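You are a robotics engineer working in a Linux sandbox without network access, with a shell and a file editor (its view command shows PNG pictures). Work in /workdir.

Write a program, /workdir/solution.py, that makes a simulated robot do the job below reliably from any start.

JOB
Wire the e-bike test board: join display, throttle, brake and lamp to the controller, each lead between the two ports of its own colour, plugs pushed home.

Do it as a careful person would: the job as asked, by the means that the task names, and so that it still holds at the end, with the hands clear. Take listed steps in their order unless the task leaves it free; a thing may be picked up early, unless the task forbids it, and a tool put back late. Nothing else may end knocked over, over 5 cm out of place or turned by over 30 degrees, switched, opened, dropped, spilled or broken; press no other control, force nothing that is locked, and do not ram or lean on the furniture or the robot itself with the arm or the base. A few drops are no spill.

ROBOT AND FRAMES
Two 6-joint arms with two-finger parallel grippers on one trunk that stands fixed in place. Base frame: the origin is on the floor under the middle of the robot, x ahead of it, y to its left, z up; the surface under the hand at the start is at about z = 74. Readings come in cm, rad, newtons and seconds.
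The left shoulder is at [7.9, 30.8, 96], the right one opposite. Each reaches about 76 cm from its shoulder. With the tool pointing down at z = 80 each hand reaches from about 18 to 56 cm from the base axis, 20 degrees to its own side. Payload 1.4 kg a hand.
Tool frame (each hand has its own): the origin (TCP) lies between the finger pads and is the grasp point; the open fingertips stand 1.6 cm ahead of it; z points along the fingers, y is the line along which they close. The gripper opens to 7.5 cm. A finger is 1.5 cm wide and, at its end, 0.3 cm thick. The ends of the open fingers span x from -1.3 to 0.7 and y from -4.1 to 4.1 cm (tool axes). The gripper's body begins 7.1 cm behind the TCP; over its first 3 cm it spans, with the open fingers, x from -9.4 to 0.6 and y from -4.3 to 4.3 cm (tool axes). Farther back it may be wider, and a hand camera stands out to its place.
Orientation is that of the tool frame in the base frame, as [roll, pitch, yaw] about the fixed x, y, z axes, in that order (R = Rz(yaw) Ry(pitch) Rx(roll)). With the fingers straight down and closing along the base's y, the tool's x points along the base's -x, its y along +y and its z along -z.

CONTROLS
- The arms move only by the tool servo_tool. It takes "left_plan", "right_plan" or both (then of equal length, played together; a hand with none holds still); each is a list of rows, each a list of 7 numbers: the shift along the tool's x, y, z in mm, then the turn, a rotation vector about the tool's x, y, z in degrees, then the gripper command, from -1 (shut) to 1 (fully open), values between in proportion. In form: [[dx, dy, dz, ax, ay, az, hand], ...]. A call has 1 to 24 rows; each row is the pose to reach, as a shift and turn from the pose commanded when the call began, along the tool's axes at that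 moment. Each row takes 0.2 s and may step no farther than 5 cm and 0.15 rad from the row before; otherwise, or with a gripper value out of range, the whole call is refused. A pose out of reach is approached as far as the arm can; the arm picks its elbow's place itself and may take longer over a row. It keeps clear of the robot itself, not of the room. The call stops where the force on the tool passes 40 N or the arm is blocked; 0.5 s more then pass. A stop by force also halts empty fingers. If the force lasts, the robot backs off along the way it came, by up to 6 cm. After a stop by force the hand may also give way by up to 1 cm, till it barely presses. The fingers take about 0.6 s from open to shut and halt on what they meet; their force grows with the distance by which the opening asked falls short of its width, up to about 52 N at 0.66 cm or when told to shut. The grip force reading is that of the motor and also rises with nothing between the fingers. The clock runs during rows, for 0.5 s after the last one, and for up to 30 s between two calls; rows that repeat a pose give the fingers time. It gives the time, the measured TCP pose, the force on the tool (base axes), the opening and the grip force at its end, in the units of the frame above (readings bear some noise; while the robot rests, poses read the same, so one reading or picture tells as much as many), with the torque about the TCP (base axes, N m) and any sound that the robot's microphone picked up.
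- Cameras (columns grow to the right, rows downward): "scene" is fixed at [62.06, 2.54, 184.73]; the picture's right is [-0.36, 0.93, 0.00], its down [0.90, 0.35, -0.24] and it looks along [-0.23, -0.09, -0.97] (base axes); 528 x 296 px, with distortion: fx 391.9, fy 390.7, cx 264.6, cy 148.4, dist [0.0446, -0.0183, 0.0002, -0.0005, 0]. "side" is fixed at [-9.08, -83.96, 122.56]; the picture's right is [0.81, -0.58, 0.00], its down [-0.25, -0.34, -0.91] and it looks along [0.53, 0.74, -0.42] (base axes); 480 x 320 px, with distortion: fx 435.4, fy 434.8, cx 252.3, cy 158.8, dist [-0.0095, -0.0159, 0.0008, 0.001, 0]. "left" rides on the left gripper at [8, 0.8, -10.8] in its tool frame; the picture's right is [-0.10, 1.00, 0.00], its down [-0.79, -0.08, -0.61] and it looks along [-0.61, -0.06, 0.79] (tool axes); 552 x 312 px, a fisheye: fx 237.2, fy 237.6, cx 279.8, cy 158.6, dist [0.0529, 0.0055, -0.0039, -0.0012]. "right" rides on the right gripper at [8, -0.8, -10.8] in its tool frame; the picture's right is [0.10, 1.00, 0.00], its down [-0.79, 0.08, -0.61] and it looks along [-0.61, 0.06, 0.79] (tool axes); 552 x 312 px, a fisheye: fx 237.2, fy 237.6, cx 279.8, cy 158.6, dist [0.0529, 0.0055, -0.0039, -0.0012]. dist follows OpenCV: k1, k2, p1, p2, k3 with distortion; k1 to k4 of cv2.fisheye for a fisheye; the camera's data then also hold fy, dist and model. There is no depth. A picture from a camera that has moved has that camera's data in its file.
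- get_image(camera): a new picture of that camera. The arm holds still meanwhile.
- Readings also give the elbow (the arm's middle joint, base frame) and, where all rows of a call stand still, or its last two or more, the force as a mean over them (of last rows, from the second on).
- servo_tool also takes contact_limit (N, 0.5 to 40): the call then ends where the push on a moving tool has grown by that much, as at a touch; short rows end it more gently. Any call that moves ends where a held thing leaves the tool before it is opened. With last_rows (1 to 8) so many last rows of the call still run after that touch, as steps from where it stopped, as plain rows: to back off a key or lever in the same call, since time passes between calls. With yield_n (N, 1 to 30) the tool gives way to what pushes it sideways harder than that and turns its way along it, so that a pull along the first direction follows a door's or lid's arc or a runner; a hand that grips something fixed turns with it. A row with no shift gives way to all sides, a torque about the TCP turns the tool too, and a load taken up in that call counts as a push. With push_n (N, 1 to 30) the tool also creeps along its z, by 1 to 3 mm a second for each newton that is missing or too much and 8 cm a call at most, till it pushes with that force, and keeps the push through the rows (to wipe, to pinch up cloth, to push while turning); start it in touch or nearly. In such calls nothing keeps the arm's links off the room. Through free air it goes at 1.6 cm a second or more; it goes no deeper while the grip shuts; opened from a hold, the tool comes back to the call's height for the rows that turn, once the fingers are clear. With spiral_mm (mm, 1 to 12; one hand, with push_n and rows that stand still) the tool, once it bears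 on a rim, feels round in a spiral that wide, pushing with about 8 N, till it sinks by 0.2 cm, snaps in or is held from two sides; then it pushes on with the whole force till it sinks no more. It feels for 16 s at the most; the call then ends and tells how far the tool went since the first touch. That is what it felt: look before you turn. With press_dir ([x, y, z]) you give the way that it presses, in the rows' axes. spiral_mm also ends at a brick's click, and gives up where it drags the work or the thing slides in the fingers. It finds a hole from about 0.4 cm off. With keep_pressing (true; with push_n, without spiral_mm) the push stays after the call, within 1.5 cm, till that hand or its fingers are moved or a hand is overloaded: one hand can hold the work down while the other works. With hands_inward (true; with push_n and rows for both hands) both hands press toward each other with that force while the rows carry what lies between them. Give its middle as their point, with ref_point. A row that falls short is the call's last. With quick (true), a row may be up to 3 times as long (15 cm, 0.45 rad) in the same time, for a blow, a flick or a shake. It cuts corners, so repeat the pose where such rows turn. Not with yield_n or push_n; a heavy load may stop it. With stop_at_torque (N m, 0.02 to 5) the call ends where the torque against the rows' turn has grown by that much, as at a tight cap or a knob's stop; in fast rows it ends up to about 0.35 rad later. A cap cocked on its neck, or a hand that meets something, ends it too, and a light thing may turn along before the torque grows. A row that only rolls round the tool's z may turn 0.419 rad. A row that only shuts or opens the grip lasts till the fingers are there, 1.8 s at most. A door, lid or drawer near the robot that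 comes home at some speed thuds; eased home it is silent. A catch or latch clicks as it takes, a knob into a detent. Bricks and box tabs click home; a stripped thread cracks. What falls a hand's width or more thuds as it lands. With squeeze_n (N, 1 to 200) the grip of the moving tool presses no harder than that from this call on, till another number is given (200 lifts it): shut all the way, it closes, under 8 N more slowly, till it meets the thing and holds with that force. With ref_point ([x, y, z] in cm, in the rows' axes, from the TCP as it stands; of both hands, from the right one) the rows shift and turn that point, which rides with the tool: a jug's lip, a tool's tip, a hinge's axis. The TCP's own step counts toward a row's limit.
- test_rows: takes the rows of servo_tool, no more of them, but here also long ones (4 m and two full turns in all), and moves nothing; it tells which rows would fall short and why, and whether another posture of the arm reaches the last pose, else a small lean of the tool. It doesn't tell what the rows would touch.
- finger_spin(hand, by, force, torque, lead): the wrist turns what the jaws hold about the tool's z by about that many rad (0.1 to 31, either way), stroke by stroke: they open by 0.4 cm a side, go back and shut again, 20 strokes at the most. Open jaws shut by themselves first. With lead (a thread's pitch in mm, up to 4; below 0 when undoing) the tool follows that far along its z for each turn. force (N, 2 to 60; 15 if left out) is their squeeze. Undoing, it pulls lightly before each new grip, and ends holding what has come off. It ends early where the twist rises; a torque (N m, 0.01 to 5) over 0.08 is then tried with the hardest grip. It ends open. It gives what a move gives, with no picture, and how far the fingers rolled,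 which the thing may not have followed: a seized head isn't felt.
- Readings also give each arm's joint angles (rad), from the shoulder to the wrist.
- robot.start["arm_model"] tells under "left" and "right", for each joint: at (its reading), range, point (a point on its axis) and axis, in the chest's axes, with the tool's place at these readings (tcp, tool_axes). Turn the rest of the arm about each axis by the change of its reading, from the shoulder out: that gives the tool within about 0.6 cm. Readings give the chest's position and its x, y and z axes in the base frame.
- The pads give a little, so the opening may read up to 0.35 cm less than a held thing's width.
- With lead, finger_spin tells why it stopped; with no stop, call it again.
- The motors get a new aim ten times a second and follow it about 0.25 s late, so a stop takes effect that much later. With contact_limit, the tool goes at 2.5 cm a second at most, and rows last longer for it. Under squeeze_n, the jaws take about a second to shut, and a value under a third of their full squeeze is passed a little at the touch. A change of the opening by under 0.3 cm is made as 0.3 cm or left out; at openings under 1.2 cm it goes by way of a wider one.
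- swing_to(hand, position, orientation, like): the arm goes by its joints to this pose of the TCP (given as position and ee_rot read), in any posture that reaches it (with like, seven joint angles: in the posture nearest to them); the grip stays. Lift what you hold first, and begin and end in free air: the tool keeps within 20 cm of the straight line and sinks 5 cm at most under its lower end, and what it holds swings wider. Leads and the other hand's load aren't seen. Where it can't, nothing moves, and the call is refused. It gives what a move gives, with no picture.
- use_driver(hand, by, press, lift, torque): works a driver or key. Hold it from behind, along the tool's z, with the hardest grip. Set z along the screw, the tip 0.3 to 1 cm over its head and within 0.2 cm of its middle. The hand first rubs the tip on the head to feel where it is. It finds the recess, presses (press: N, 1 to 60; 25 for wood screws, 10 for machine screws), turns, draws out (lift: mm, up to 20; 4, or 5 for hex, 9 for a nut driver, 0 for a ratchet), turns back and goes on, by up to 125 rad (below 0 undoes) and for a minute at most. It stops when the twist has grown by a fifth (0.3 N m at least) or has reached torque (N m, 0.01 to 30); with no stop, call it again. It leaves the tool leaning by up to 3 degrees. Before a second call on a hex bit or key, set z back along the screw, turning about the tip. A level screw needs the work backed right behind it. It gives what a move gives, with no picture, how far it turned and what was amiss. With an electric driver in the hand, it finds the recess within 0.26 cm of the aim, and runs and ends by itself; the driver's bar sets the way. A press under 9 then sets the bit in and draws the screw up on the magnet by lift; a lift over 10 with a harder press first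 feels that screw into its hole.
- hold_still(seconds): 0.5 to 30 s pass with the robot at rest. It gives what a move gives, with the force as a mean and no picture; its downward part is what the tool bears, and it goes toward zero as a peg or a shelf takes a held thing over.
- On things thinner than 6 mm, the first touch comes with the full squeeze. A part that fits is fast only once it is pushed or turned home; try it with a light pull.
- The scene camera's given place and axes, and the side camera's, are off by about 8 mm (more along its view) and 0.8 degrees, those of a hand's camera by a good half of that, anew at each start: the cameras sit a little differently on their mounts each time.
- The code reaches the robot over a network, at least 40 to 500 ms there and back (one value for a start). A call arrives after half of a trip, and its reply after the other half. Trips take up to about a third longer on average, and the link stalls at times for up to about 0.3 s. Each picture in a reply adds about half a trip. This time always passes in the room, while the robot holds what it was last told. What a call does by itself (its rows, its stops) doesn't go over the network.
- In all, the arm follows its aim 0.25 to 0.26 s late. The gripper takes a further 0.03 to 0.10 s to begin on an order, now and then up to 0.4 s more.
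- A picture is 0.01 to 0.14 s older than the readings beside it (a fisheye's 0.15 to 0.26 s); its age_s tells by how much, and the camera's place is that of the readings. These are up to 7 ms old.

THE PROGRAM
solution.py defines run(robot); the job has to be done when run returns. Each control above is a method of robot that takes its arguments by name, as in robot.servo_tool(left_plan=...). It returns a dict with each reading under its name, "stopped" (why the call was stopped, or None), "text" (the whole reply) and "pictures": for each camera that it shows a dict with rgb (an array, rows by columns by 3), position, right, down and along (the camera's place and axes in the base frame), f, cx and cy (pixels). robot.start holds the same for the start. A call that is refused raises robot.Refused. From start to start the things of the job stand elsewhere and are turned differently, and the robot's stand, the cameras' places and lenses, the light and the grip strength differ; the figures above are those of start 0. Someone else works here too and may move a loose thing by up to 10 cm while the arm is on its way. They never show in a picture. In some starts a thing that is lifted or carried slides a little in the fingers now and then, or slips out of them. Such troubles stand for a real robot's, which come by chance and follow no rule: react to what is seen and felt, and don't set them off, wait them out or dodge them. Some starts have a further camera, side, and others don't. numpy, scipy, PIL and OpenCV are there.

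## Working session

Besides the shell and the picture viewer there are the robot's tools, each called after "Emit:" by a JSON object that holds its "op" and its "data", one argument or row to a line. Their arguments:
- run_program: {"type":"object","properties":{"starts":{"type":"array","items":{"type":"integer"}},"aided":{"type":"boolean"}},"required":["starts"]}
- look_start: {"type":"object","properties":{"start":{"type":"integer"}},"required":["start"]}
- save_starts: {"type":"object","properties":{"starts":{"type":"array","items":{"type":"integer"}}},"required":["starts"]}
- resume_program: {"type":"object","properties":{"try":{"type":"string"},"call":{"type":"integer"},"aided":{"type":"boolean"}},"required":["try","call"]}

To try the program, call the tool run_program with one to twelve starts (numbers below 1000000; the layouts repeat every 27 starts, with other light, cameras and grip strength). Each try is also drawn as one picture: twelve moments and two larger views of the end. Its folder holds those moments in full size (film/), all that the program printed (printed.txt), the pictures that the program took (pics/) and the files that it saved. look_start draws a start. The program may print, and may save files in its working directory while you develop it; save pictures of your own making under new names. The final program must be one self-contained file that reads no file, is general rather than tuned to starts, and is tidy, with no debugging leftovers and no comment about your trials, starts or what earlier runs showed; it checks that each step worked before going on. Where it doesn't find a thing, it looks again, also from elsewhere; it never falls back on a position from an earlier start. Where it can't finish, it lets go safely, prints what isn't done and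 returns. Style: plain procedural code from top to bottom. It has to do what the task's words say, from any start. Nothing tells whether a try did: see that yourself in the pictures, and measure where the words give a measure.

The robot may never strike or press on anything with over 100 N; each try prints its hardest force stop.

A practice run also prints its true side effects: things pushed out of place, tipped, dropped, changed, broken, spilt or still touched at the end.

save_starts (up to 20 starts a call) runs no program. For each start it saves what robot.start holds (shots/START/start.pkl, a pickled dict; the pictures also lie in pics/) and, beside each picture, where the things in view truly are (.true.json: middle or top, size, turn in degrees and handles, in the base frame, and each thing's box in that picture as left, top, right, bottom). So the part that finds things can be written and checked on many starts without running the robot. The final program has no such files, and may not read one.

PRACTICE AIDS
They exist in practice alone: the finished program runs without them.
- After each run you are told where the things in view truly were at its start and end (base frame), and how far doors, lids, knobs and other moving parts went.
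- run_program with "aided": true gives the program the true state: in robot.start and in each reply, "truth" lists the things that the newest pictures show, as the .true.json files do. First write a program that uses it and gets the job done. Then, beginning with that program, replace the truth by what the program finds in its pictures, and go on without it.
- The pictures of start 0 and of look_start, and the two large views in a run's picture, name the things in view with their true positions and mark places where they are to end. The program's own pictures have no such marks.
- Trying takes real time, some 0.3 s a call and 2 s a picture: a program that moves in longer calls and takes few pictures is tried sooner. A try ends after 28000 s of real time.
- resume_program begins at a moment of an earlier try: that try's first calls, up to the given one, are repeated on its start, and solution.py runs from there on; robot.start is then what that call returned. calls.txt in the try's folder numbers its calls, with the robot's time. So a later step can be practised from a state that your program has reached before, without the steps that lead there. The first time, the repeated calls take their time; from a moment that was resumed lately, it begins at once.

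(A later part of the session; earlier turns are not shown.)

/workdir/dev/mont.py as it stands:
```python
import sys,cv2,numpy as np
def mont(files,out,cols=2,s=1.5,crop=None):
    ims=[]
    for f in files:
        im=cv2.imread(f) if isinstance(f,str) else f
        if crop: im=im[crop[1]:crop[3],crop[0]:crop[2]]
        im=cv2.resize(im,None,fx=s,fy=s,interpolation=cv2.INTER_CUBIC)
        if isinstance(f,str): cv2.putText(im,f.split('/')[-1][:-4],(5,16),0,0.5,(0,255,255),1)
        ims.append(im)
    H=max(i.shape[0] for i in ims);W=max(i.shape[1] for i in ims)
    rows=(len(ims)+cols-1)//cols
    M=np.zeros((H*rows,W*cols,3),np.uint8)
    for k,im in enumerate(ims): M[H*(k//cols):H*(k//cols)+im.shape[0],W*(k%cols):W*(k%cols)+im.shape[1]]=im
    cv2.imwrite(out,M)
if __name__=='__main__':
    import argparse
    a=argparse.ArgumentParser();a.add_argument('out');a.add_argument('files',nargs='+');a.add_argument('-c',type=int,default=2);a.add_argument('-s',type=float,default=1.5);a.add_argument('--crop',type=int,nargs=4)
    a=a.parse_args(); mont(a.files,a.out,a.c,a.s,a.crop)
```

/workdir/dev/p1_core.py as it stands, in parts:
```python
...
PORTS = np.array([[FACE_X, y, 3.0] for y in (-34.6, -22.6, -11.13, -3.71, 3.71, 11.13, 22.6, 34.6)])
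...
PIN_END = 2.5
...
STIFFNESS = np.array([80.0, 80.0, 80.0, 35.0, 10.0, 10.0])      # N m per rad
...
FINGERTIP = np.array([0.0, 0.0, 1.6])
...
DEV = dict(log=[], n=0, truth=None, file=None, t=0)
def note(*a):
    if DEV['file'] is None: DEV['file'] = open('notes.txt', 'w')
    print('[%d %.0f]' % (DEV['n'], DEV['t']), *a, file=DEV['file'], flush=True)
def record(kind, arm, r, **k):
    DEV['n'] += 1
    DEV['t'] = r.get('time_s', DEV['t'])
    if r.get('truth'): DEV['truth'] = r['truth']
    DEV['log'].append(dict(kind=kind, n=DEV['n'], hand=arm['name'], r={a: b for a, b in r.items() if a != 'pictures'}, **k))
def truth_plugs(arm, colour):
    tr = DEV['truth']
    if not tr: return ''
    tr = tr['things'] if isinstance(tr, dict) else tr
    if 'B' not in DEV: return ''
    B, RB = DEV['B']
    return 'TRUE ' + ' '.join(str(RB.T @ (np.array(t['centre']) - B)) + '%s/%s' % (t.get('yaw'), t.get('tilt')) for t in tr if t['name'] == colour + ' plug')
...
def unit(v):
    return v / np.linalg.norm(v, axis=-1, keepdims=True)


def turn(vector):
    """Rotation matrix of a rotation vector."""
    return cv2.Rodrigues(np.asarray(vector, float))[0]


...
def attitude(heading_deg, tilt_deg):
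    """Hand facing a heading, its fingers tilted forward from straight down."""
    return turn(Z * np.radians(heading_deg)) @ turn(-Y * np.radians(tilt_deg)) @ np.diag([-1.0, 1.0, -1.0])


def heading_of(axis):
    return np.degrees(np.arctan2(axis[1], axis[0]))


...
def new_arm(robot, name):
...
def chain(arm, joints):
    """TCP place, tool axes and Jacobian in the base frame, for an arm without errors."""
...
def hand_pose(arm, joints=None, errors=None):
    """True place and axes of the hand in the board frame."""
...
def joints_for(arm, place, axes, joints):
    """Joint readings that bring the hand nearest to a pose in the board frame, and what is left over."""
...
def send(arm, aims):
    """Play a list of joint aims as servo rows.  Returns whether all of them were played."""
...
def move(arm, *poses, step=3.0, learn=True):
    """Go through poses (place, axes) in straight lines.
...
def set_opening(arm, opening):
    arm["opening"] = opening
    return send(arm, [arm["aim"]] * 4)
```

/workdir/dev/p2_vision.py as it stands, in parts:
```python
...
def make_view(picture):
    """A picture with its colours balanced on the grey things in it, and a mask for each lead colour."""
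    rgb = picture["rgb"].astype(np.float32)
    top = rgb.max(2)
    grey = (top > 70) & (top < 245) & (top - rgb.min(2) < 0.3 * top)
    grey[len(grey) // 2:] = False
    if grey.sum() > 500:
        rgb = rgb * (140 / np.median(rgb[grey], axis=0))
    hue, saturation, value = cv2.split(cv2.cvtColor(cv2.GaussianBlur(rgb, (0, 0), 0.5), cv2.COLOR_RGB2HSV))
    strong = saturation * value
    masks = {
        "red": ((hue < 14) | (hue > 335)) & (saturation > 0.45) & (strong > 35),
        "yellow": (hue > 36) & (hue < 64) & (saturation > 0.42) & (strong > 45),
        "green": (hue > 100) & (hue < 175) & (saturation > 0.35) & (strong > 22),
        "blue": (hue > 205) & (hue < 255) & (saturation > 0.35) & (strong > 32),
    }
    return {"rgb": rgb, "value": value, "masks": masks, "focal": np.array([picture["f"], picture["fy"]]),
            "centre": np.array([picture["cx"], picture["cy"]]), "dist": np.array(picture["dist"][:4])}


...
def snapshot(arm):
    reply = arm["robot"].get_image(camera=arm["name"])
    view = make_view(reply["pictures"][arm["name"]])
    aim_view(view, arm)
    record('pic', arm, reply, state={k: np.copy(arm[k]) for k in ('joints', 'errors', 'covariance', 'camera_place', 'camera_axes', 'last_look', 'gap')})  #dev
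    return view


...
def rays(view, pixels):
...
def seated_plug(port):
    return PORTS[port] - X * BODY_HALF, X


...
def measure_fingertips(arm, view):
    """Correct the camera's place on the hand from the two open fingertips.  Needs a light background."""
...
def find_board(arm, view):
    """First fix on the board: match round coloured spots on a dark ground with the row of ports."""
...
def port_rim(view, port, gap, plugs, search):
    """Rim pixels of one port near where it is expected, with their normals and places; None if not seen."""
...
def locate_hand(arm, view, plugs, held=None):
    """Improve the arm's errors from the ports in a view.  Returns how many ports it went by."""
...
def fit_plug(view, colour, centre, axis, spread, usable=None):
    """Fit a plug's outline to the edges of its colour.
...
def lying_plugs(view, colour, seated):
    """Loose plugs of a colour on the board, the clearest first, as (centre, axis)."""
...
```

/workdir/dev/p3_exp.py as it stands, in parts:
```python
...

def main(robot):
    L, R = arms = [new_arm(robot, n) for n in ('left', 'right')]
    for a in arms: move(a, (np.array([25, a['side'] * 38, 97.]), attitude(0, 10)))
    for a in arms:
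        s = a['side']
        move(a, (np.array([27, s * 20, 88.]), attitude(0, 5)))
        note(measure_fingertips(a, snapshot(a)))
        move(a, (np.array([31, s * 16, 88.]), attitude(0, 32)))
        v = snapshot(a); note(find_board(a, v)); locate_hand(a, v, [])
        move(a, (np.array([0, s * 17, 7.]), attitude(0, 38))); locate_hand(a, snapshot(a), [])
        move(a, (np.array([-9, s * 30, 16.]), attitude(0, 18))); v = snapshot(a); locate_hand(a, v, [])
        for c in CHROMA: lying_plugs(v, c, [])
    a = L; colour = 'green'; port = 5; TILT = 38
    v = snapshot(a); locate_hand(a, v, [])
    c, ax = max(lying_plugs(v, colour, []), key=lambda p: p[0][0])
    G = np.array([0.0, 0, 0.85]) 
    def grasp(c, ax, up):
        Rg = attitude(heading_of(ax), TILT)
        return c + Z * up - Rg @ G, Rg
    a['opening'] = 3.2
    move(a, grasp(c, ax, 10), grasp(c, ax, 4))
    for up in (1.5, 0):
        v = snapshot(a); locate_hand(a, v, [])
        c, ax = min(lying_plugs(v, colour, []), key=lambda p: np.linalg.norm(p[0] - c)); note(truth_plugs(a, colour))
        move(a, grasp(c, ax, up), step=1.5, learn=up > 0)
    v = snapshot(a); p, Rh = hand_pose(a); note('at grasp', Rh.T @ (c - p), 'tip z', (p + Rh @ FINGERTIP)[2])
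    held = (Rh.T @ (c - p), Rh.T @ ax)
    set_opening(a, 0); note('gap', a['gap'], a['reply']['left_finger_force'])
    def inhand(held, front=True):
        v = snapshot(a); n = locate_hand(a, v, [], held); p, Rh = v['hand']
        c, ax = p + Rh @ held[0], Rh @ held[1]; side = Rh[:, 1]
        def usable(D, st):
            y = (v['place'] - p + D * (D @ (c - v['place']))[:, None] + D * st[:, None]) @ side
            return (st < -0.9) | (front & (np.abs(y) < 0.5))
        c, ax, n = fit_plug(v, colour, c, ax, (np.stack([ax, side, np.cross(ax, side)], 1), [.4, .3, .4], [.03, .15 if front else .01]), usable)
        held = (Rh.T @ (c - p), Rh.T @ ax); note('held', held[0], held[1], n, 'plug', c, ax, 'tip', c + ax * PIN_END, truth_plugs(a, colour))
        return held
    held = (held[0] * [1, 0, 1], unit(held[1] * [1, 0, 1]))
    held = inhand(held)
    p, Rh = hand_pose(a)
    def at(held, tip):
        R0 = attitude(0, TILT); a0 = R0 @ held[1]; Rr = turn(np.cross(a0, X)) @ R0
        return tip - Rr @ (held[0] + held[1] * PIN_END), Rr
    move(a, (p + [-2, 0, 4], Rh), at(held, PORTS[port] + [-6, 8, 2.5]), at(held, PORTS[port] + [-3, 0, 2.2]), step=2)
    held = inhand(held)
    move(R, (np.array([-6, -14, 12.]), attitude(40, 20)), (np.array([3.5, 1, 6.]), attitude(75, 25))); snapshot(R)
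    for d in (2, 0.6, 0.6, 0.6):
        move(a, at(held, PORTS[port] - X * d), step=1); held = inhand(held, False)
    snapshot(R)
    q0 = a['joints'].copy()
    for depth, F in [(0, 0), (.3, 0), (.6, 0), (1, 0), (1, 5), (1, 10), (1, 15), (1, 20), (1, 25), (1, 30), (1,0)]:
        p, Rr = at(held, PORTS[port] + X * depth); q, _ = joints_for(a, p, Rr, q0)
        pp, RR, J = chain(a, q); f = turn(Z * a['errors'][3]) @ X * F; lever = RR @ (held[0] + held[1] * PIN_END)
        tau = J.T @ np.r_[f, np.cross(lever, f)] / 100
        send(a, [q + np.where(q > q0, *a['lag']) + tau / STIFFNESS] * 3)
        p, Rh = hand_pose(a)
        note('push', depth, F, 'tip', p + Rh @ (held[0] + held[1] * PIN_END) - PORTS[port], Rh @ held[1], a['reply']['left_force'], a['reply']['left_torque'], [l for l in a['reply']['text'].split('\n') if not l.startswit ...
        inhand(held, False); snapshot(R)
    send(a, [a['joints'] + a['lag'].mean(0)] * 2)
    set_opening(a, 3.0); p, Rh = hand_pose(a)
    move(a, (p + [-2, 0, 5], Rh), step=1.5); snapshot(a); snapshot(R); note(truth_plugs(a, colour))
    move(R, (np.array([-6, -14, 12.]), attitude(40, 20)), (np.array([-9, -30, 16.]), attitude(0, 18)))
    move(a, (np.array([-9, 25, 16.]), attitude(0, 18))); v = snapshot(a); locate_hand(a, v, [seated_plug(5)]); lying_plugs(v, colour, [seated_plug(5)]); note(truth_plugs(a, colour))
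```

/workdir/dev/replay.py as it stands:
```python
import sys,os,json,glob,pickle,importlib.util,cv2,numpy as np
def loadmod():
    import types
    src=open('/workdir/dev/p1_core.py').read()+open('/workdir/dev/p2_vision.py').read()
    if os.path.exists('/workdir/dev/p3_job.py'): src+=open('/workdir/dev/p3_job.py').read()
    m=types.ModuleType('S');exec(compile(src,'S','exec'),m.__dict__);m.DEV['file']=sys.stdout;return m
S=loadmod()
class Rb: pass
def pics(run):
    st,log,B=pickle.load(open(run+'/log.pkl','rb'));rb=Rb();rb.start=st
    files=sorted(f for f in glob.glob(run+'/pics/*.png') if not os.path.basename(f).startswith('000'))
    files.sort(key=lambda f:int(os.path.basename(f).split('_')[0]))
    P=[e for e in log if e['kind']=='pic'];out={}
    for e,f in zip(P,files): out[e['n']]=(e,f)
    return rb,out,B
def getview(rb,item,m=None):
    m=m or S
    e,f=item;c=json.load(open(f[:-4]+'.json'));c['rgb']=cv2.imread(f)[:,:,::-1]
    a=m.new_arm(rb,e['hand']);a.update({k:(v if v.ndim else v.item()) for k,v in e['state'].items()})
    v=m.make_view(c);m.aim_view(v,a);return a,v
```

View /workdir/v/a.png

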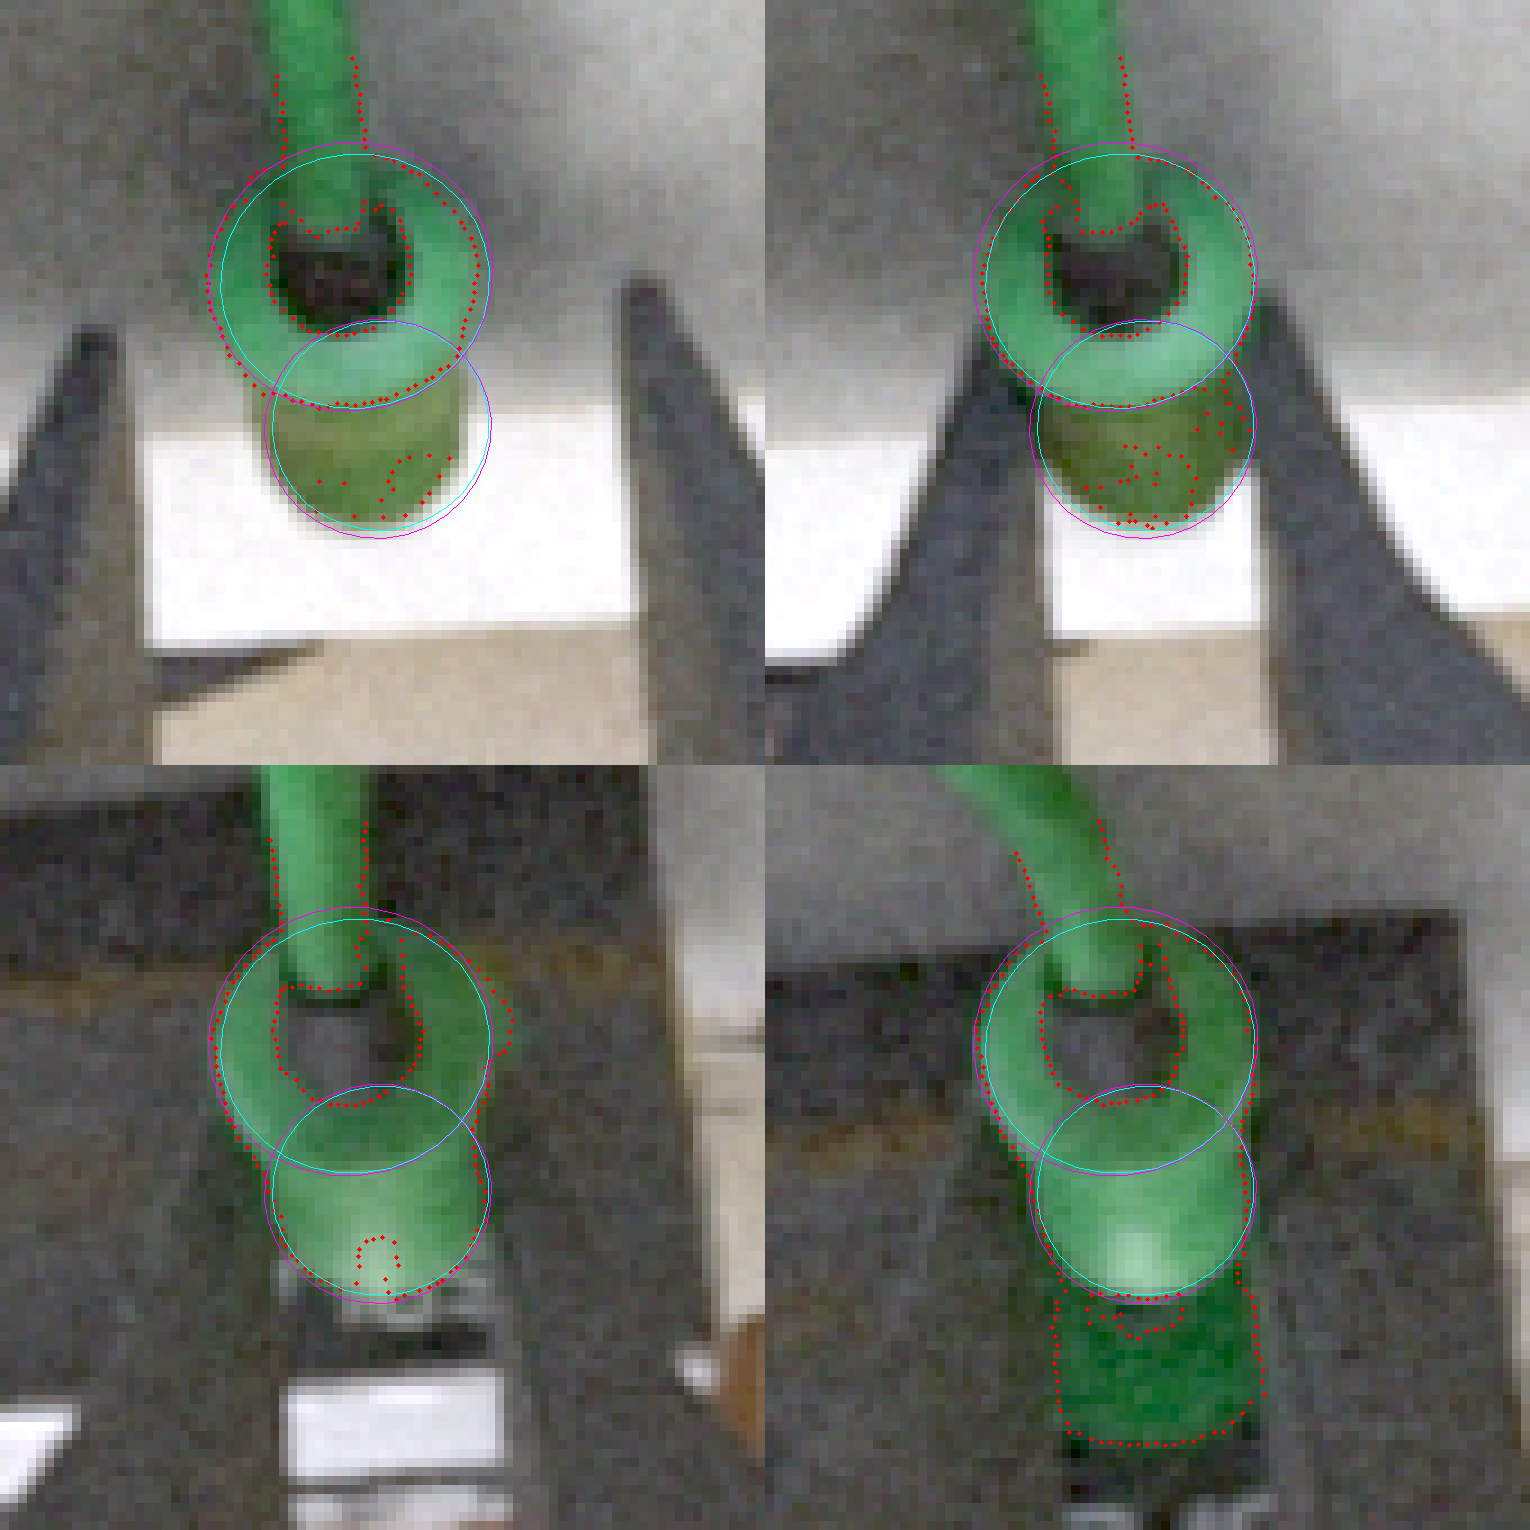

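```bash
cd /workdir/dev; cat > /tmp/t.py <<'E'
import sys; sys.path.insert(0,'/workdir/dev')
from replay import *
rb,P,B=pics('/workdir/runs/006_start12')
orig=S.sharpen_edges
import io
for g in (1,1.6,2.2):
    def sh(view,colour,pixels,normals):
        v=dict(view);v['rgb']=view['rgb']**g
        return orig(v,colour,pixels,normals)
    S.sharpen_edges=sh
    for n in (27,30,34,36,40,70):
        a,v=getview(rb,P[n]);p,Rh=v['hand']
        held=(np.array([.02,-.05,.93]),S.unit(np.array([-.785,0,.62])))
        c,ax=p+Rh@held[0],Rh@held[1];side=Rh[:,1]
        def usable(D,st): return st<-.9
        c,ax,k=S.fit_plug(v,'green',c,ax,(np.stack([ax,side,np.cross(ax,side)],1),[2,.3,2],[.003,.003]),usable)
        # port radii
        rr=[]
        for port in range(8):
            r=S.port_rim(v,port,a['gap'],[(c,ax)],4)
            if r is None or len(r[0])<20: continue
            d=S.rays(v,r[0]);q=v['place']+d*((8.55-v['place'][0])/d[:,0])[:,None];q=q[:,1:]
            s=np.linalg.lstsq(np.c_[2*q,np.ones(len(q))],(q*q).sum(1),rcond=None)[0];rr.append(np.sqrt(s[2]+s[:2]@s[:2]))
        print(g,n,Rh.T@(c-p),k,np.array(rr))
E
python3 /tmp/t.py
```

```text
1 27 [ 0.24 -0.05  0.66] 51 []
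1 30 [ 0.51 -0.03  0.22] 42 [1.33 1.32 1.31 1.31 1.31 1.31]
1 34 [ 0.35 -0.05  0.43] 54 [1.3  1.29 1.3  1.3  1.31 1.31]
1 36 [ 0.39 -0.05  0.38] 52 [1.29 1.29 1.29 1.3  1.32 1.32]
1 40 [ 0.4  -0.05  0.38] 51 [1.31 1.31 1.3  1.3  1.31 1.31]
1 70 [ 0.37 -0.06  0.43] 47 [1.23 1.31 1.3  1.31 1.32]
1.6 27 [ 0.17 -0.06  0.8 ] 51 []
1.6 30 [ 0.43 -0.03  0.34] 41 [1.28 1.28 1.28 1.29 1.29 1.29]
1.6 34 [ 0.22 -0.06  0.64] 53 [1.26 1.26 1.27 1.28 1.29 1.29]
1.6 36 [ 0.25 -0.06  0.62] 50 [1.25 1.26 1.27 1.28 1.3  1.29]
1.6 40 [ 0.26 -0.06  0.6 ] 49 [1.27 1.27 1.28 1.28 1.29 1.28]
1.6 70 [ 0.26 -0.06  0.58] 48 [1.21 1.28 1.28 1.3  1.29]
2.2 27 [ 0.12 -0.06  0.89] 51 []
2.2 30 [ 0.36 -0.03  0.44] 39 [1.24 1.25 1.25 1.27 1.28 1.27]
2.2 34 [ 0.15 -0.07  0.74] 52 [1.23 1.23 1.25 1.27 1.28 1.27]
2.2 36 [ 0.18 -0.07  0.72] 49 [1.22 1.23 1.24 1.27 1.28 1.27]
2.2 40 [ 0.19 -0.06  0.71] 46 [1.23 1.24 1.26 1.27 1.28 1.26]
2.2 70 [ 0.19 -0.06  0.69] 48 [1.19 1.26 1.27 1.28 1.26]
```

```bash
cd /workdir/dev; python3 - <<'E'
s=open('p1_core.py').read()
s=s.replace("""    if r.get('truth'): DEV['truth'] = r['truth']
""","""    if r.get('truth'): DEV['truth'] = r['truth']
    extra = [l for l in r.get('text', '').split('\\n') if l.strip() and not l.startswith(('left_', 'right_', 'chest', 'time_s', 'left joints allow', 'right joints allow'))]
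    if extra and kind != 'pic': note('TEXT', extra)
""")
open('p1_core.py','w').write(s)
s=open('p2_vision.py').read()
s=s.replace('(hue > 100) & (hue < 175)','(hue > 78) & (hue < 175)')
open('p2_vision.py','w').write(s)
s=open('p3_exp.py').read()
s=s[:s.index('def main')]+'''def main(robot):
    L, R = arms = [new_arm(robot, n) for n in ('left', 'right')]
    for a in arms: move(a, (np.array([25, a['side'] * 38, 97.]), attitude(0, 10)))
    for a in arms[:1]:
        s = a['side']
        move(a, (np.array([27, s * 20, 88.]), attitude(0, 5)))
        note(measure_fingertips(a, snapshot(a)))
        move(a, (np.array([31, s * 16, 88.]), attitude(0, 32)))
        v = snapshot(a); note(find_board(a, v)); locate_hand(a, v, [])
        move(a, (np.array([0, s * 17, 7.]), attitude(0, 38))); locate_hand(a, snapshot(a), [])
        move(a, (np.array([-9, s * 30, 16.]), attitude(0, 18))); v = snapshot(a); locate_hand(a, v, [])
    a = L; colour = 'green'; port = 5; TILT = 40
    c, ax = max(lying_plugs(v, colour, []), key=lambda p: p[0][0])
    def grasp(c, ax, up):
        Rg = attitude(heading_of(ax), TILT)
        return c * [1, 1, 0] + Z * up - ax * 0.1 - Rg @ FINGERTIP, Rg
    a['opening'] = 3.2
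    move(a, grasp(c, ax, 10), grasp(c, ax, 5))
    for up in (1.8, 0):
        v = snapshot(a); locate_hand(a, v, [])
        c, ax = min(lying_plugs(v, colour, []), key=lambda p: np.linalg.norm(p[0] - c)); note(truth_plugs(a, colour))
        c = v['place'] + (c - v['place']) * (v['place'][2] - .75) / (v['place'][2] - c[2]); ax = unit(ax * [1, 1, 0])
        move(a, grasp(c, ax, up), step=1.5, learn=up > 0)
    v = snapshot(a); p, Rh = hand_pose(a); note('at grasp', Rh.T @ (c - p), 'tip z', (p + Rh @ FINGERTIP)[2], a['reply']['left_force'])
    held = (Rh.T @ (c - p), Rh.T @ ax)
    set_opening(a, 0); note('gap', a['gap'], a['reply']['left_finger_force'])
    def inhand(held, front=True):
        v = snapshot(a); n = locate_hand(a, v, [], held); p, Rh = v['hand']
        c, ax = p + Rh @ held[0], Rh @ held[1]; side = Rh[:, 1]
        def usable(D, st):
            y = (v['place'] - p + D * (D @ (c - v['place']))[:, None] + D * st[:, None]) @ side
            return (st < -0.9) | (front & (np.abs(y) < 0.5))
        c, ax, n = fit_plug(v, colour, c, ax, (np.stack([ax, side, np.cross(ax, side)], 1), [.01, .3, .4], [.01, .03 if front else .003]), usable)
        held = (Rh.T @ (c - p), Rh.T @ ax); note('held', held[0], held[1], n, 'plug', c - ax * .1, ax, 'tip', c + ax * PIN_END - PORTS[port], truth_plugs(a, colour))
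        return held
    held = (held[0] * [1, 0, 1], unit(held[1] * [1, 0, 1]))
    held = inhand(held)
    p, Rh = hand_pose(a)
    def at(held, tip):
        R0 = attitude(0, TILT); a0 = R0 @ held[1]; Rr = turn(np.cross(a0, X)) @ R0
        return tip - Rr @ (held[0] + held[1] * PIN_END), Rr
    move(a, (p + [-2, 0, 4], Rh), at(held, PORTS[port] + [-6, 8, 2.5]), at(held, PORTS[port] + [-3, 0, 2.2]), step=2)
    held = inhand(held)
    move(a, at(held, PORTS[port] - X * 1.5), step=1); held = inhand(held, False)
    def tip():
        p, Rh = hand_pose(a); return p + Rh @ (held[0] + held[1] * PIN_END) - PORTS[port]
    def push(off, depth, F, q0):
        p, Rr = at(held, PORTS[port] + off + X * depth); q, _ = joints_for(a, p, Rr, q0)
        pp, RR, J = chain(a, q); f = turn(Z * a['errors'][3]) @ X * F; lever = RR @ (held[0] + held[1] * PIN_END)
        tau = J.T @ np.r_[f, np.cross(lever, f)] / 100
        send(a, [q + np.where(q > q0, *a['lag']) + tau / STIFFNESS] * 3)
        note('push', off, depth, F, 'tip', tip(), a['reply']['left_force'], a['reply']['left_torque'])
    for off in ([0, .6, 0], [0, .45, 0], [0, .3, 0], [0, 0, .45], [0, 0, .3], [0, 0, -.3], [0, 0, 0]):
        off = np.array(off)
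        for k in range(3):
            move(a, at(held, PORTS[port] + off - X * .4), step=1); note('tip', tip())
        q0 = a['joints'].copy()
        for depth, F in [(0, 0), (.3, 0), (.6, 0), (1, 0)]:
            push(off, depth, F, q0)
        inhand(held, False)
    for F in (4, 8, 12, 16, 20, 24, 28):
        push(off, 1, F, q0); inhand(held, False)
    send(a, [a['joints'] + a['lag'].mean(0)] * 2); inhand(held, False)
    set_opening(a, 3.0); p, Rh = hand_pose(a)
    move(a, (p + [-2, 0, 5], Rh), step=1.5); snapshot(a); note(truth_plugs(a, colour))
    move(a, (np.array([-9, 25, 16.]), attitude(0, 18))); v = snapshot(a); locate_hand(a, v, [seated_plug(5)]); lying_plugs(v, colour, [seated_plug(5)]); note(truth_plugs(a, colour))
'''
open('p3_exp.py','w').write(s)
E
cat p1_core.py p2_vision.py p3_exp.py > ../solution.py
```

```text
(no output)
```

Emit:
{"op": "run_program", "data": {
  "starts": [12],
  "aided": true
}}

```text
start 12: the program ran to its end; ended at 140 s after 100 calls; force stops 0; side effects: none; picture: runs/007_start12/film.png
truly, at the start (base frame, cm): green lead middle [40.0, 30.2, 75.5]; green plug middle [43.4, 40.6, 75.9], turned -1.0 degrees; green plug middle [36.9, 40.6, 75.9], turned -1.0 degrees; yellow lead middle [39.7, 7.7, 75.5]; yellow plug middle [43.1, 18.1, 75.9], turned -1.0 degrees; yellow plug middle [36.6, 18.2, 75.9], turned -1.0 degrees; red lead middle [39.5, -8.3, 75.5]; red plug middle [42.7, -18.7, 75.9], turned 179.0 degrees; red plug middle [36.2, -18.6, 75.9], turned 179.0 degrees; blue lead middle [39.3, -30.7, 75.5]; blue plug middle [42.4, -41.2, 75.9], turned 179.0 degrees; blue plug middle [35.9, -41.1, 75.9], turned 179.0 degrees; e-bike test board middle [38.9, -0.2, 81.9], turned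 -91.0 degrees; carton leaflet middle [68.9, 23.0, 87.3], turned -90.0 degrees; derailleur leaflet middle [68.9, -23.0, 87.3], turned -90.0 degrees
truly, at the end (base frame, cm): green lead middle [38.2, 22.2, 76.1]; green plug middle [45.4, 10.8, 78.2], turned -92.0 degrees; green plug middle [34.8, 40.1, 75.9], turned 176.0 degrees; yellow lead middle [39.7, 7.7, 75.5]; yellow plug middle [43.1, 18.1, 75.9], turned -1.0 degrees; yellow plug middle [36.6, 18.2, 75.9], turned -1.0 degrees; red lead middle [39.5, -8.3, 75.5]; red plug middle [42.7, -18.7, 75.9], turned 179.0 degrees; red plug middle [36.2, -18.6, 75.9], turned 179.0 degrees; blue lead middle [39.3, -30.7, 75.5]; blue plug middle [42.4, -41.2, 75.9], turned 179.0 degrees; blue plug middle [35.9, -41.1, 75.9], turned 179.0 degrees; e-bike test board middle [38.9, -0.2, 81.9], turned -91.0 degrees; carton leaflet middle [68.9, 23.0, 87.3], turned -90.0 degrees
```

```bash
cd /workdir; grep -v -e cand -e locate $(ls -d runs/* | tail -1)/notes.txt | cut -c1-220
```

```text
[0 0] [38.9  -0.25 75.2 ]
[4 9] tips [224.12 144.25 349.25 132.75] [  7.52   0.35 -10.06] [0.09]
[4 9] True
[6 12] board 11 8 [38.31 -0.66 75.26 -0.04] 0.4636033383274878
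[6 12] True
[10 18]   fit [ 4.22 41.11  0.65] 90.5 0.01 58
[10 18]   fit [-2.35 41.14  0.61] 89.8 0.00 68
[12 24]   fit [ 3.47 41.37  0.61] 89.6 0.04 88
[12 24]   fit [-3.03 41.38  0.66] 88.0 0.05 83
[12 24]   fit [ 9.75 38.15  0.66] -110.5 0.04 40
[12 24] TRUE [ 4.02 40.9   0.7 ]-1.0/90 [-2.48 40.83  0.7 ]-1.0/90
[14 26]   fit [ 3.52 41.5   0.64] 89.9 0.04 81
[14 26]   fit [-3.02 41.52  0.68] 88.8 0.02 83
[14 26] TRUE [ 4.02 40.9   0.7 ]-1.0/90 [-2.48 40.83  0.7 ]-1.0/90
[16 29] at grasp [-0.62 -0.01  1.04] tip z -0.0730432374543466 [0.2, 0.0, -1.1]
[17 31] gap 1.36 52.4
[18 31] held [-0.58 -0.05  1.09] [-0.78 -0.    0.63] 62 plug [ 3.56 41.13  0.69] [0.01 1.   0.02] tip [-4.98 32.6  -2.27] TRUE [ 4.02 40.9   0.7 ]-1.0/90 [-2.48 40.83  0.7 ]-1.0/90
[21 38] held [-0.57 -0.05  1.09] [-0.78  0.    0.62] 58 plug [ 2.82 11.29  4.98] [1.   0.01 0.  ] tip [-3.13  0.18  1.99] TRUE [ 3.17 11.19  4.9 ]-90.0/89 [-4.58 40.4   0.7 ]175.0/90
[23 41] held [-0.56 -0.06  1.09] [-0.78  0.    0.62] 43 plug [ 4.22 11.29  2.91] [ 1.   -0.01 -0.01] tip [-1.73  0.14 -0.11] TRUE [ 4.57 11.21  2.9 ]-91.0/88 [-4.58 40.4   0.7 ]176.0/90
[24 43] tip [-0.42  0.69  0.06]
[25 45] tip [-0.43  0.48  0.07]
[26 46] tip [-0.41  0.66 -0.04]
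[27 48] push [0.  0.6 0. ] 0 0 tip [-0.29  0.66 -0.23] [-6.1, 2.9, 2.1] [-0.03, -0.08, 0.06]
[28 49] push [0.  0.6 0. ] 0.3 0 tip [-0.28  0.76 -0.48] [-6.0, 1.9, 2.7] [-0.02, -0.05, 0.08]
[29 50] push [0.  0.6 0. ] 0.6 0 tip [-0.26  0.73 -0.59] [-6.5, 3.0, 2.3] [-0.01, -0.11, 0.08]
[30 52] push [0.  0.6 0. ] 1 0 tip [-0.28  0.74 -0.88] [-7.8, 1.9, 0.8] [-0.02, -0.09, 0.12]
[31 52] held [-0.57 -0.06  1.08] [-0.78  0.    0.62] 44 plug [ 5.6  11.75  2.33] [ 1.   -0.02 -0.05] tip [-0.35  0.57 -0.79] TRUE [ 5.86 11.72  2.3 ]-92.0/86 [-4.58 40.4   0.7 ]176.0/90
[32 54] tip [-0.56  0.66 -0.46]
[33 56] tip [-0.55  0.39 -0.3 ]
[34 57] tip [-0.44  0.53 -0.12]
[35 58] push [0.   0.45 0.  ] 0 0 tip [-0.32  0.52 -0.23] [-5.6, 1.8, 1.3] [-0.03, -0.07, 0.09]
[36 60] push [0.   0.45 0.  ] 0.3 0 tip [-0.33  0.55 -0.51] [-6.6, 3.2, 1.9] [-0.02, -0.09, 0.06]
[37 61] push [0.   0.45 0.  ] 0.6 0 tip [-0.28  0.57 -0.59] [-7.2, 1.6, 2.2] [-0.02, -0.08, 0.07]
[38 63] push [0.   0.45 0.  ] 1 0 tip [-0.32  0.61 -1.  ] [-8.1, 2.4, 2.6] [-0.02, -0.07, 0.12]
[39 63] held [-0.57 -0.06  1.08] [-0.78  0.    0.62] 40 plug [ 5.61 11.8   2.11] [ 1.   -0.01 -0.05] tip [-0.34  0.63 -1.02] TRUE [ 5.86 11.72  2.  ]-91.0/86 [-4.58 40.3   0.7 ]176.0/90
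[40 65] tip [-0.71  0.44 -0.32]
[41 66] tip [-0.42  0.26 -0.05]
[42 68] tip [-0.45  0.28 -0.08]
[43 69] push [0.  0.3 0. ] 0 0 tip [-0.39  0.36 -0.44] [-6.5, 1.4, 2.2] [-0.02, -0.11, 0.1]
[44 71] push [0.  0.3 0. ] 0.3 0 tip [-0.35  0.34 -0.56] [-6.6, 2.6, 1.9] [-0.08, -0.09, 0.09]
[45 72] push [0.  0.3 0. ] 0.6 0 tip [-0.35  0.4  -0.79] [-8.9, 1.7, 1.9] [-0.03, -0.07, 0.1]
[46 73] push [0.  0.3 0. ] 1 0 tip [-0.34  0.42 -0.95] [-7.8, 2.1, 1.5] [-0.07, -0.1, 0.08]
[47 73] held [-0.57 -0.05  1.09] [-0.78  0.    0.62] 43 plug [ 5.61 11.57  2.2 ] [ 1.   -0.02 -0.05] tip [-0.35  0.4  -0.94] TRUE [ 5.86 11.52  2.1 ]-92.0/86 [-4.58 40.3   0.7 ]176.0/90
[48 76] tip [-0.5   0.1   0.59]
[49 77] tip [-0.47  0.05  0.35]
[50 79] tip [-0.43  0.01  0.37]
[51 80] push [0.   0.   0.45] 0 0 tip [-0.28 -0.    0.13] [-5.4, 2.5, 1.1] [-0.02, -0.11, 0.07]
[52 82] push [0.   0.   0.45] 0.3 0 tip [-0.28  0.01  0.09] [-5.7, 2.9, 3.2] [-0.05, -0.14, 0.08]
[53 83] push [0.   0.   0.45] 0.6 0 tip [-0.21  0.03  0.1 ] [-9.0, 2.9, 2.9] [-0.02, -0.15, 0.08]
[54 84] push [0.   0.   0.45] 1 0 tip [-0.19  0.07  0.05] [-10.1, 2.7, 4.7] [-0.05, -0.19, 0.08]
[55 84] held [-0.56 -0.05  1.1 ] [-0.78  0.    0.62] 40 plug [ 5.75 11.21  3.2 ] [ 1.   -0.01 -0.04] tip [-0.2   0.04  0.1 ] TRUE [ 6.07 11.13  3.1 ]-92.0/87 [-4.58 40.3   0.7 ]176.0/90
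[56 86] tip [-0.29 -0.11  0.2 ]
[57 88] tip [-0.31 -0.21  0.25]
[58 89] tip [-0.34 -0.26  0.26]
[59 91] push [0.  0.  0.3] 0 0 tip [-0.21 -0.01  0.19] [-6.4, 1.6, 1.0] [-0.13, -0.05, -0.02]
[60 92] push [0.  0.  0.3] 0.3 0 tip [-0.2   0.04  0.16] [-6.9, 2.2, 2.3] [-0.09, -0.09, 0.0]
[61 94] push [0.  0.  0.3] 0.6 0 tip [-0.23 -0.01  0.09] [-8.8, 1.5, 4.7] [-0.03, -0.17, 0.09]
[62 95] push [0.  0.  0.3] 1 0 tip [-0.14  0.01  0.09] [-10.3, 2.4, 6.5] [-0.02, -0.22, 0.1]
[63 95] held [-0.57 -0.06  1.09] [-0.78  0.    0.62] 42 plug [ 5.81 11.2   3.21] [ 1.   -0.02 -0.04] tip [-0.14  0.02  0.11] TRUE [ 6.17 11.13  3.1 ]-92.0/87 [-4.58 40.3   0.7 ]176.0/90
[64 97] tip [-0.19 -0.17  0.27]
[65 98] tip [-0.22 -0.15  0.19]
[66 100] tip [-0.25 -0.23  0.19]
[67 101] push [ 0.   0.  -0.3] 0 0 tip [-0.21 -0.09  0.04] [-8.8, 3.6, 7.8] [-0.05, -0.29, 0.1]
[68 103] push [ 0.   0.  -0.3] 0.3 0 tip [-0.19 -0.03  0.01] [-10.1, 4.2, 9.2] [-0.05, -0.31, 0.15]
[69 104] push [ 0.   0.  -0.3] 0.6 0 tip [-0.09 -0.01 -0.06] [-11.3, 3.4, 10.6] [-0.01, -0.3, 0.12]
[70 106] push [ 0.   0.  -0.3] 1 0 tip [-0.07  0.04 -0.23] [-12.2, 2.9, 9.6] [-0.06, -0.32, 0.13]
[71 106] held [-0.55 -0.05  1.11] [-0.78  0.    0.62] 41 plug [ 5.87 11.21  2.87] [ 1.   -0.02 -0.04] tip [-0.08  0.04 -0.23] TRUE [ 6.17 11.13  2.9 ]-91.0/92 [-4.58 40.3   0.7 ]176.0/90
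[72 108] tip [-0.23 -0.21 -0.13]
[73 109] tip [-0.2  -0.24 -0.05]
[74 111] tip [-0.2  -0.13 -0.07]
[75 112] push [0 0 0] 0 0 tip [-0.11 -0.   -0.12] [-6.7, 1.4, 3.6] [-0.06, -0.16, 0.1]
[76 114] push [0 0 0] 0.3 0 tip [-0.19  0.01 -0.25] [-8.4, 1.3, 5.0] [-0.03, -0.21, 0.12]
[77 115] push [0 0 0] 0.6 0 tip [-0.13 -0.02 -0.17] [-8.2, 2.1, 5.8] [-0.03, -0.23, 0.09]
[78 116] push [0 0 0] 1 0 tip [-0.11  0.05 -0.24] [-11.4, 2.2, 7.0] [-0.02, -0.3, 0.08]
[79 116] held [-0.54 -0.06  1.12] [-0.78  0.    0.62] 40 plug [ 5.87 11.2   2.85] [ 1.   -0.02 -0.04] tip [-0.08  0.03 -0.25] TRUE [ 6.17 11.13  2.9 ]-91.0/92 [-4.58 40.3   0.7 ]176.0/90
[80 118] push [0 0 0] 1 4 tip [ 0.02  0.1  -0.15] [-12.7, 1.6, 6.9] [0.0, -0.25, 0.03]
[81 118] held [-0.54 -0.05  1.12] [-0.78  0.    0.62] 41 plug [ 5.88 11.21  2.88] [ 1.   -0.02 -0.05] tip [-0.08  0.04 -0.25] TRUE [ 6.17 11.13  2.9 ]-91.0/91 [-4.58 40.3   0.7 ]176.0/90
[82 120] push [0 0 0] 1 8 tip [-0.02  0.06 -0.16] [-14.4, 1.1, 3.3] [0.02, -0.18, 0.05]
[83 120] held [-0.54 -0.06  1.13] [-0.78  0.    0.62] 40 plug [ 5.88 11.21  2.88] [ 1.   -0.02 -0.05] tip [-0.07  0.03 -0.26] TRUE [ 6.17 11.13  2.9 ]-92.0/91 [-4.58 40.3   0.7 ]176.0/90
[84 122] push [0 0 0] 1 12 tip [ 0.04  0.05 -0.15] [-15.1, 0.2, 3.2] [0.0, -0.13, -0.02]
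[85 122] held [-0.54 -0.05  1.12] [-0.78  0.    0.62] 39 plug [ 5.93 11.21  2.9 ] [ 1.   -0.02 -0.06] tip [-0.02  0.04 -0.25] TRUE [ 6.27 11.13  3.  ]-92.0/91 [-4.58 40.3   0.7 ]176.0/90
[86 124] push [0 0 0] 1 16 tip [ 0.11  0.11 -0.13] [-16.3, -0.7, 0.4] [0.01, -0.03, -0.04]
[87 124] held [-0.55 -0.06  1.12] [-0.78  0.    0.62] 38 plug [ 5.95 11.21  2.92] [ 1.   -0.02 -0.06] tip [-0.01  0.04 -0.24] TRUE [ 6.27 11.13  3.  ]-92.0/91 [-4.58 40.3   0.7 ]176.0/90
[88 126] push [0 0 0] 1 20 tip [ 0.06  0.1  -0.21] [-17.5, -2.2, -0.5] [0.0, 0.08, -0.06]
[89 126] held [-0.55 -0.06  1.12] [-0.78  0.    0.62] 44 plug [ 5.97 11.22  2.93] [ 1.   -0.02 -0.07] tip [ 0.01  0.04 -0.24] TRUE [ 6.27 11.13  3.  ]-92.0/90 [-4.58 40.3   0.7 ]176.0/90
[90 128] push [0 0 0] 1 24 tip [ 0.12  0.07 -0.11] [-19.3, -3.4, -2.3] [0.01, 0.04, -0.12]
[91 128] held [-0.55 -0.05  1.11] [-0.78  0.    0.62] 40 plug [ 5.99 11.22  2.95] [ 1.   -0.02 -0.07] tip [ 0.03  0.05 -0.23] TRUE [ 6.27 11.13  3.  ]-92.0/90 [-4.58 40.3   0.7 ]176.0/90
[92 130] push [0 0 0] 1 28 tip [ 0.05  0.15 -0.21] [-20.5, -3.4, -5.7] [0.03, 0.13, -0.18]
[93 130] held [-0.54 -0.05  1.12] [-0.78  0.    0.62] 42 plug [ 6.   11.24  2.97] [ 1.   -0.02 -0.08] tip [ 0.04  0.07 -0.23] TRUE [ 6.27 11.13  3.  ]-92.0/90 [-4.58 40.3   0.7 ]176.0/90
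[95 132] held [-0.54 -0.05  1.12] [-0.78  0.    0.62] 37 plug [ 5.52 10.85  2.78] [ 1.   -0.03 -0.09] tip [-0.44 -0.35 -0.46] TRUE [ 6.37 11.13  3.  ]-92.0/89 [-4.58 40.3   0.7 ]176.0/90
[98 136] TRUE [ 6.37 11.13  3.  ]-92.0/89 [-4.58 40.3   0.7 ]176.0/90
[100 139]   fit [-4.5  40.47  0.64] 87.5 0.01 60
[100 139] TRUE [ 6.37 11.13  3.  ]-92.0/89 [-4.58 40.3   0.7 ]176.0/90
```

```bash
cd /workdir; grep -e locate runs/007_start12/notes.txt | tail -14 | cut -c1-220; ls runs/007_start12/pics | grep png | tail -8 | tr '\n' ' '; tail -12 runs/007_start12/calls.txt | cut -c1-150; F=$(ls runs/007_start12/pics/*_left.png | tail -4); python3 dev/mont.py v/a.png $F -c 2 -s 1.4
```

```text
[47 73] locate 6 shift [-0.01 -0.03  0.01] [ 0.03  0.03 -0.07] res 0.14
[55 84] locate 6 shift [-0.01 -0.05  0.06] [-0.05  0.   -0.  ] res 0.23
[63 95] locate 6 shift [-0.    0.    0.02] [0.07 0.04 0.03] res 0.20
[71 106] locate 6 shift [-0.01 -0.02  0.03] [-0.  0. -0.] res 0.19
[79 116] locate 6 shift [ 0.03 -0.03  0.03] [-0.04 -0.04 -0.04] res 0.19
[81 118] locate 6 shift [-0.1  -0.07 -0.06] [-0.06  0.07 -0.18] res 0.19
[83 120] locate 6 shift [-0.05 -0.04 -0.06] [ 0.04  0.05 -0.09] res 0.20
[85 122] locate 6 shift [-0.06 -0.03 -0.07] [-0.03  0.07  0.03] res 0.17
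[87 124] locate 6 shift [-0.12 -0.08 -0.08] [-0.06  0.1  -0.18] res 0.20
[89 126] locate 6 shift [-0.06 -0.07 -0.  ] [-0.02  0.03 -0.13] res 0.21
[91 128] locate 6 shift [-0.1  -0.04 -0.1 ] [-0.    0.11 -0.11] res 0.19
[93 130] locate 6 shift [-0.03 -0.11  0.  ] [-0.11  0.05 -0.19] res 0.20
[95 132] locate 0 shift [0. 0. 0.] [0. 0. 0.] 
[100 139] locate 8 shift [-0.03  0.04  0.04] [-0.13 -0.16  0.18] res 0.26
105_left.png 107_left.png 110_left.png 112_left.png 114_left.png 116_left.png 120_left.png 122_left.png 89 125.9 s get_image
90 127.5 s servo_tool
91 128.0 s get_image
92 129.6 s servo_tool
93 129.8 s get_image
94 131.8 s servo_tool
95 132.1 s get_image
96 134.1 s servo_tool
97 136.2 s servo_tool
98 136.5 s get_image
99 139.4 s servo_tool
100 139.7 s get_image
```

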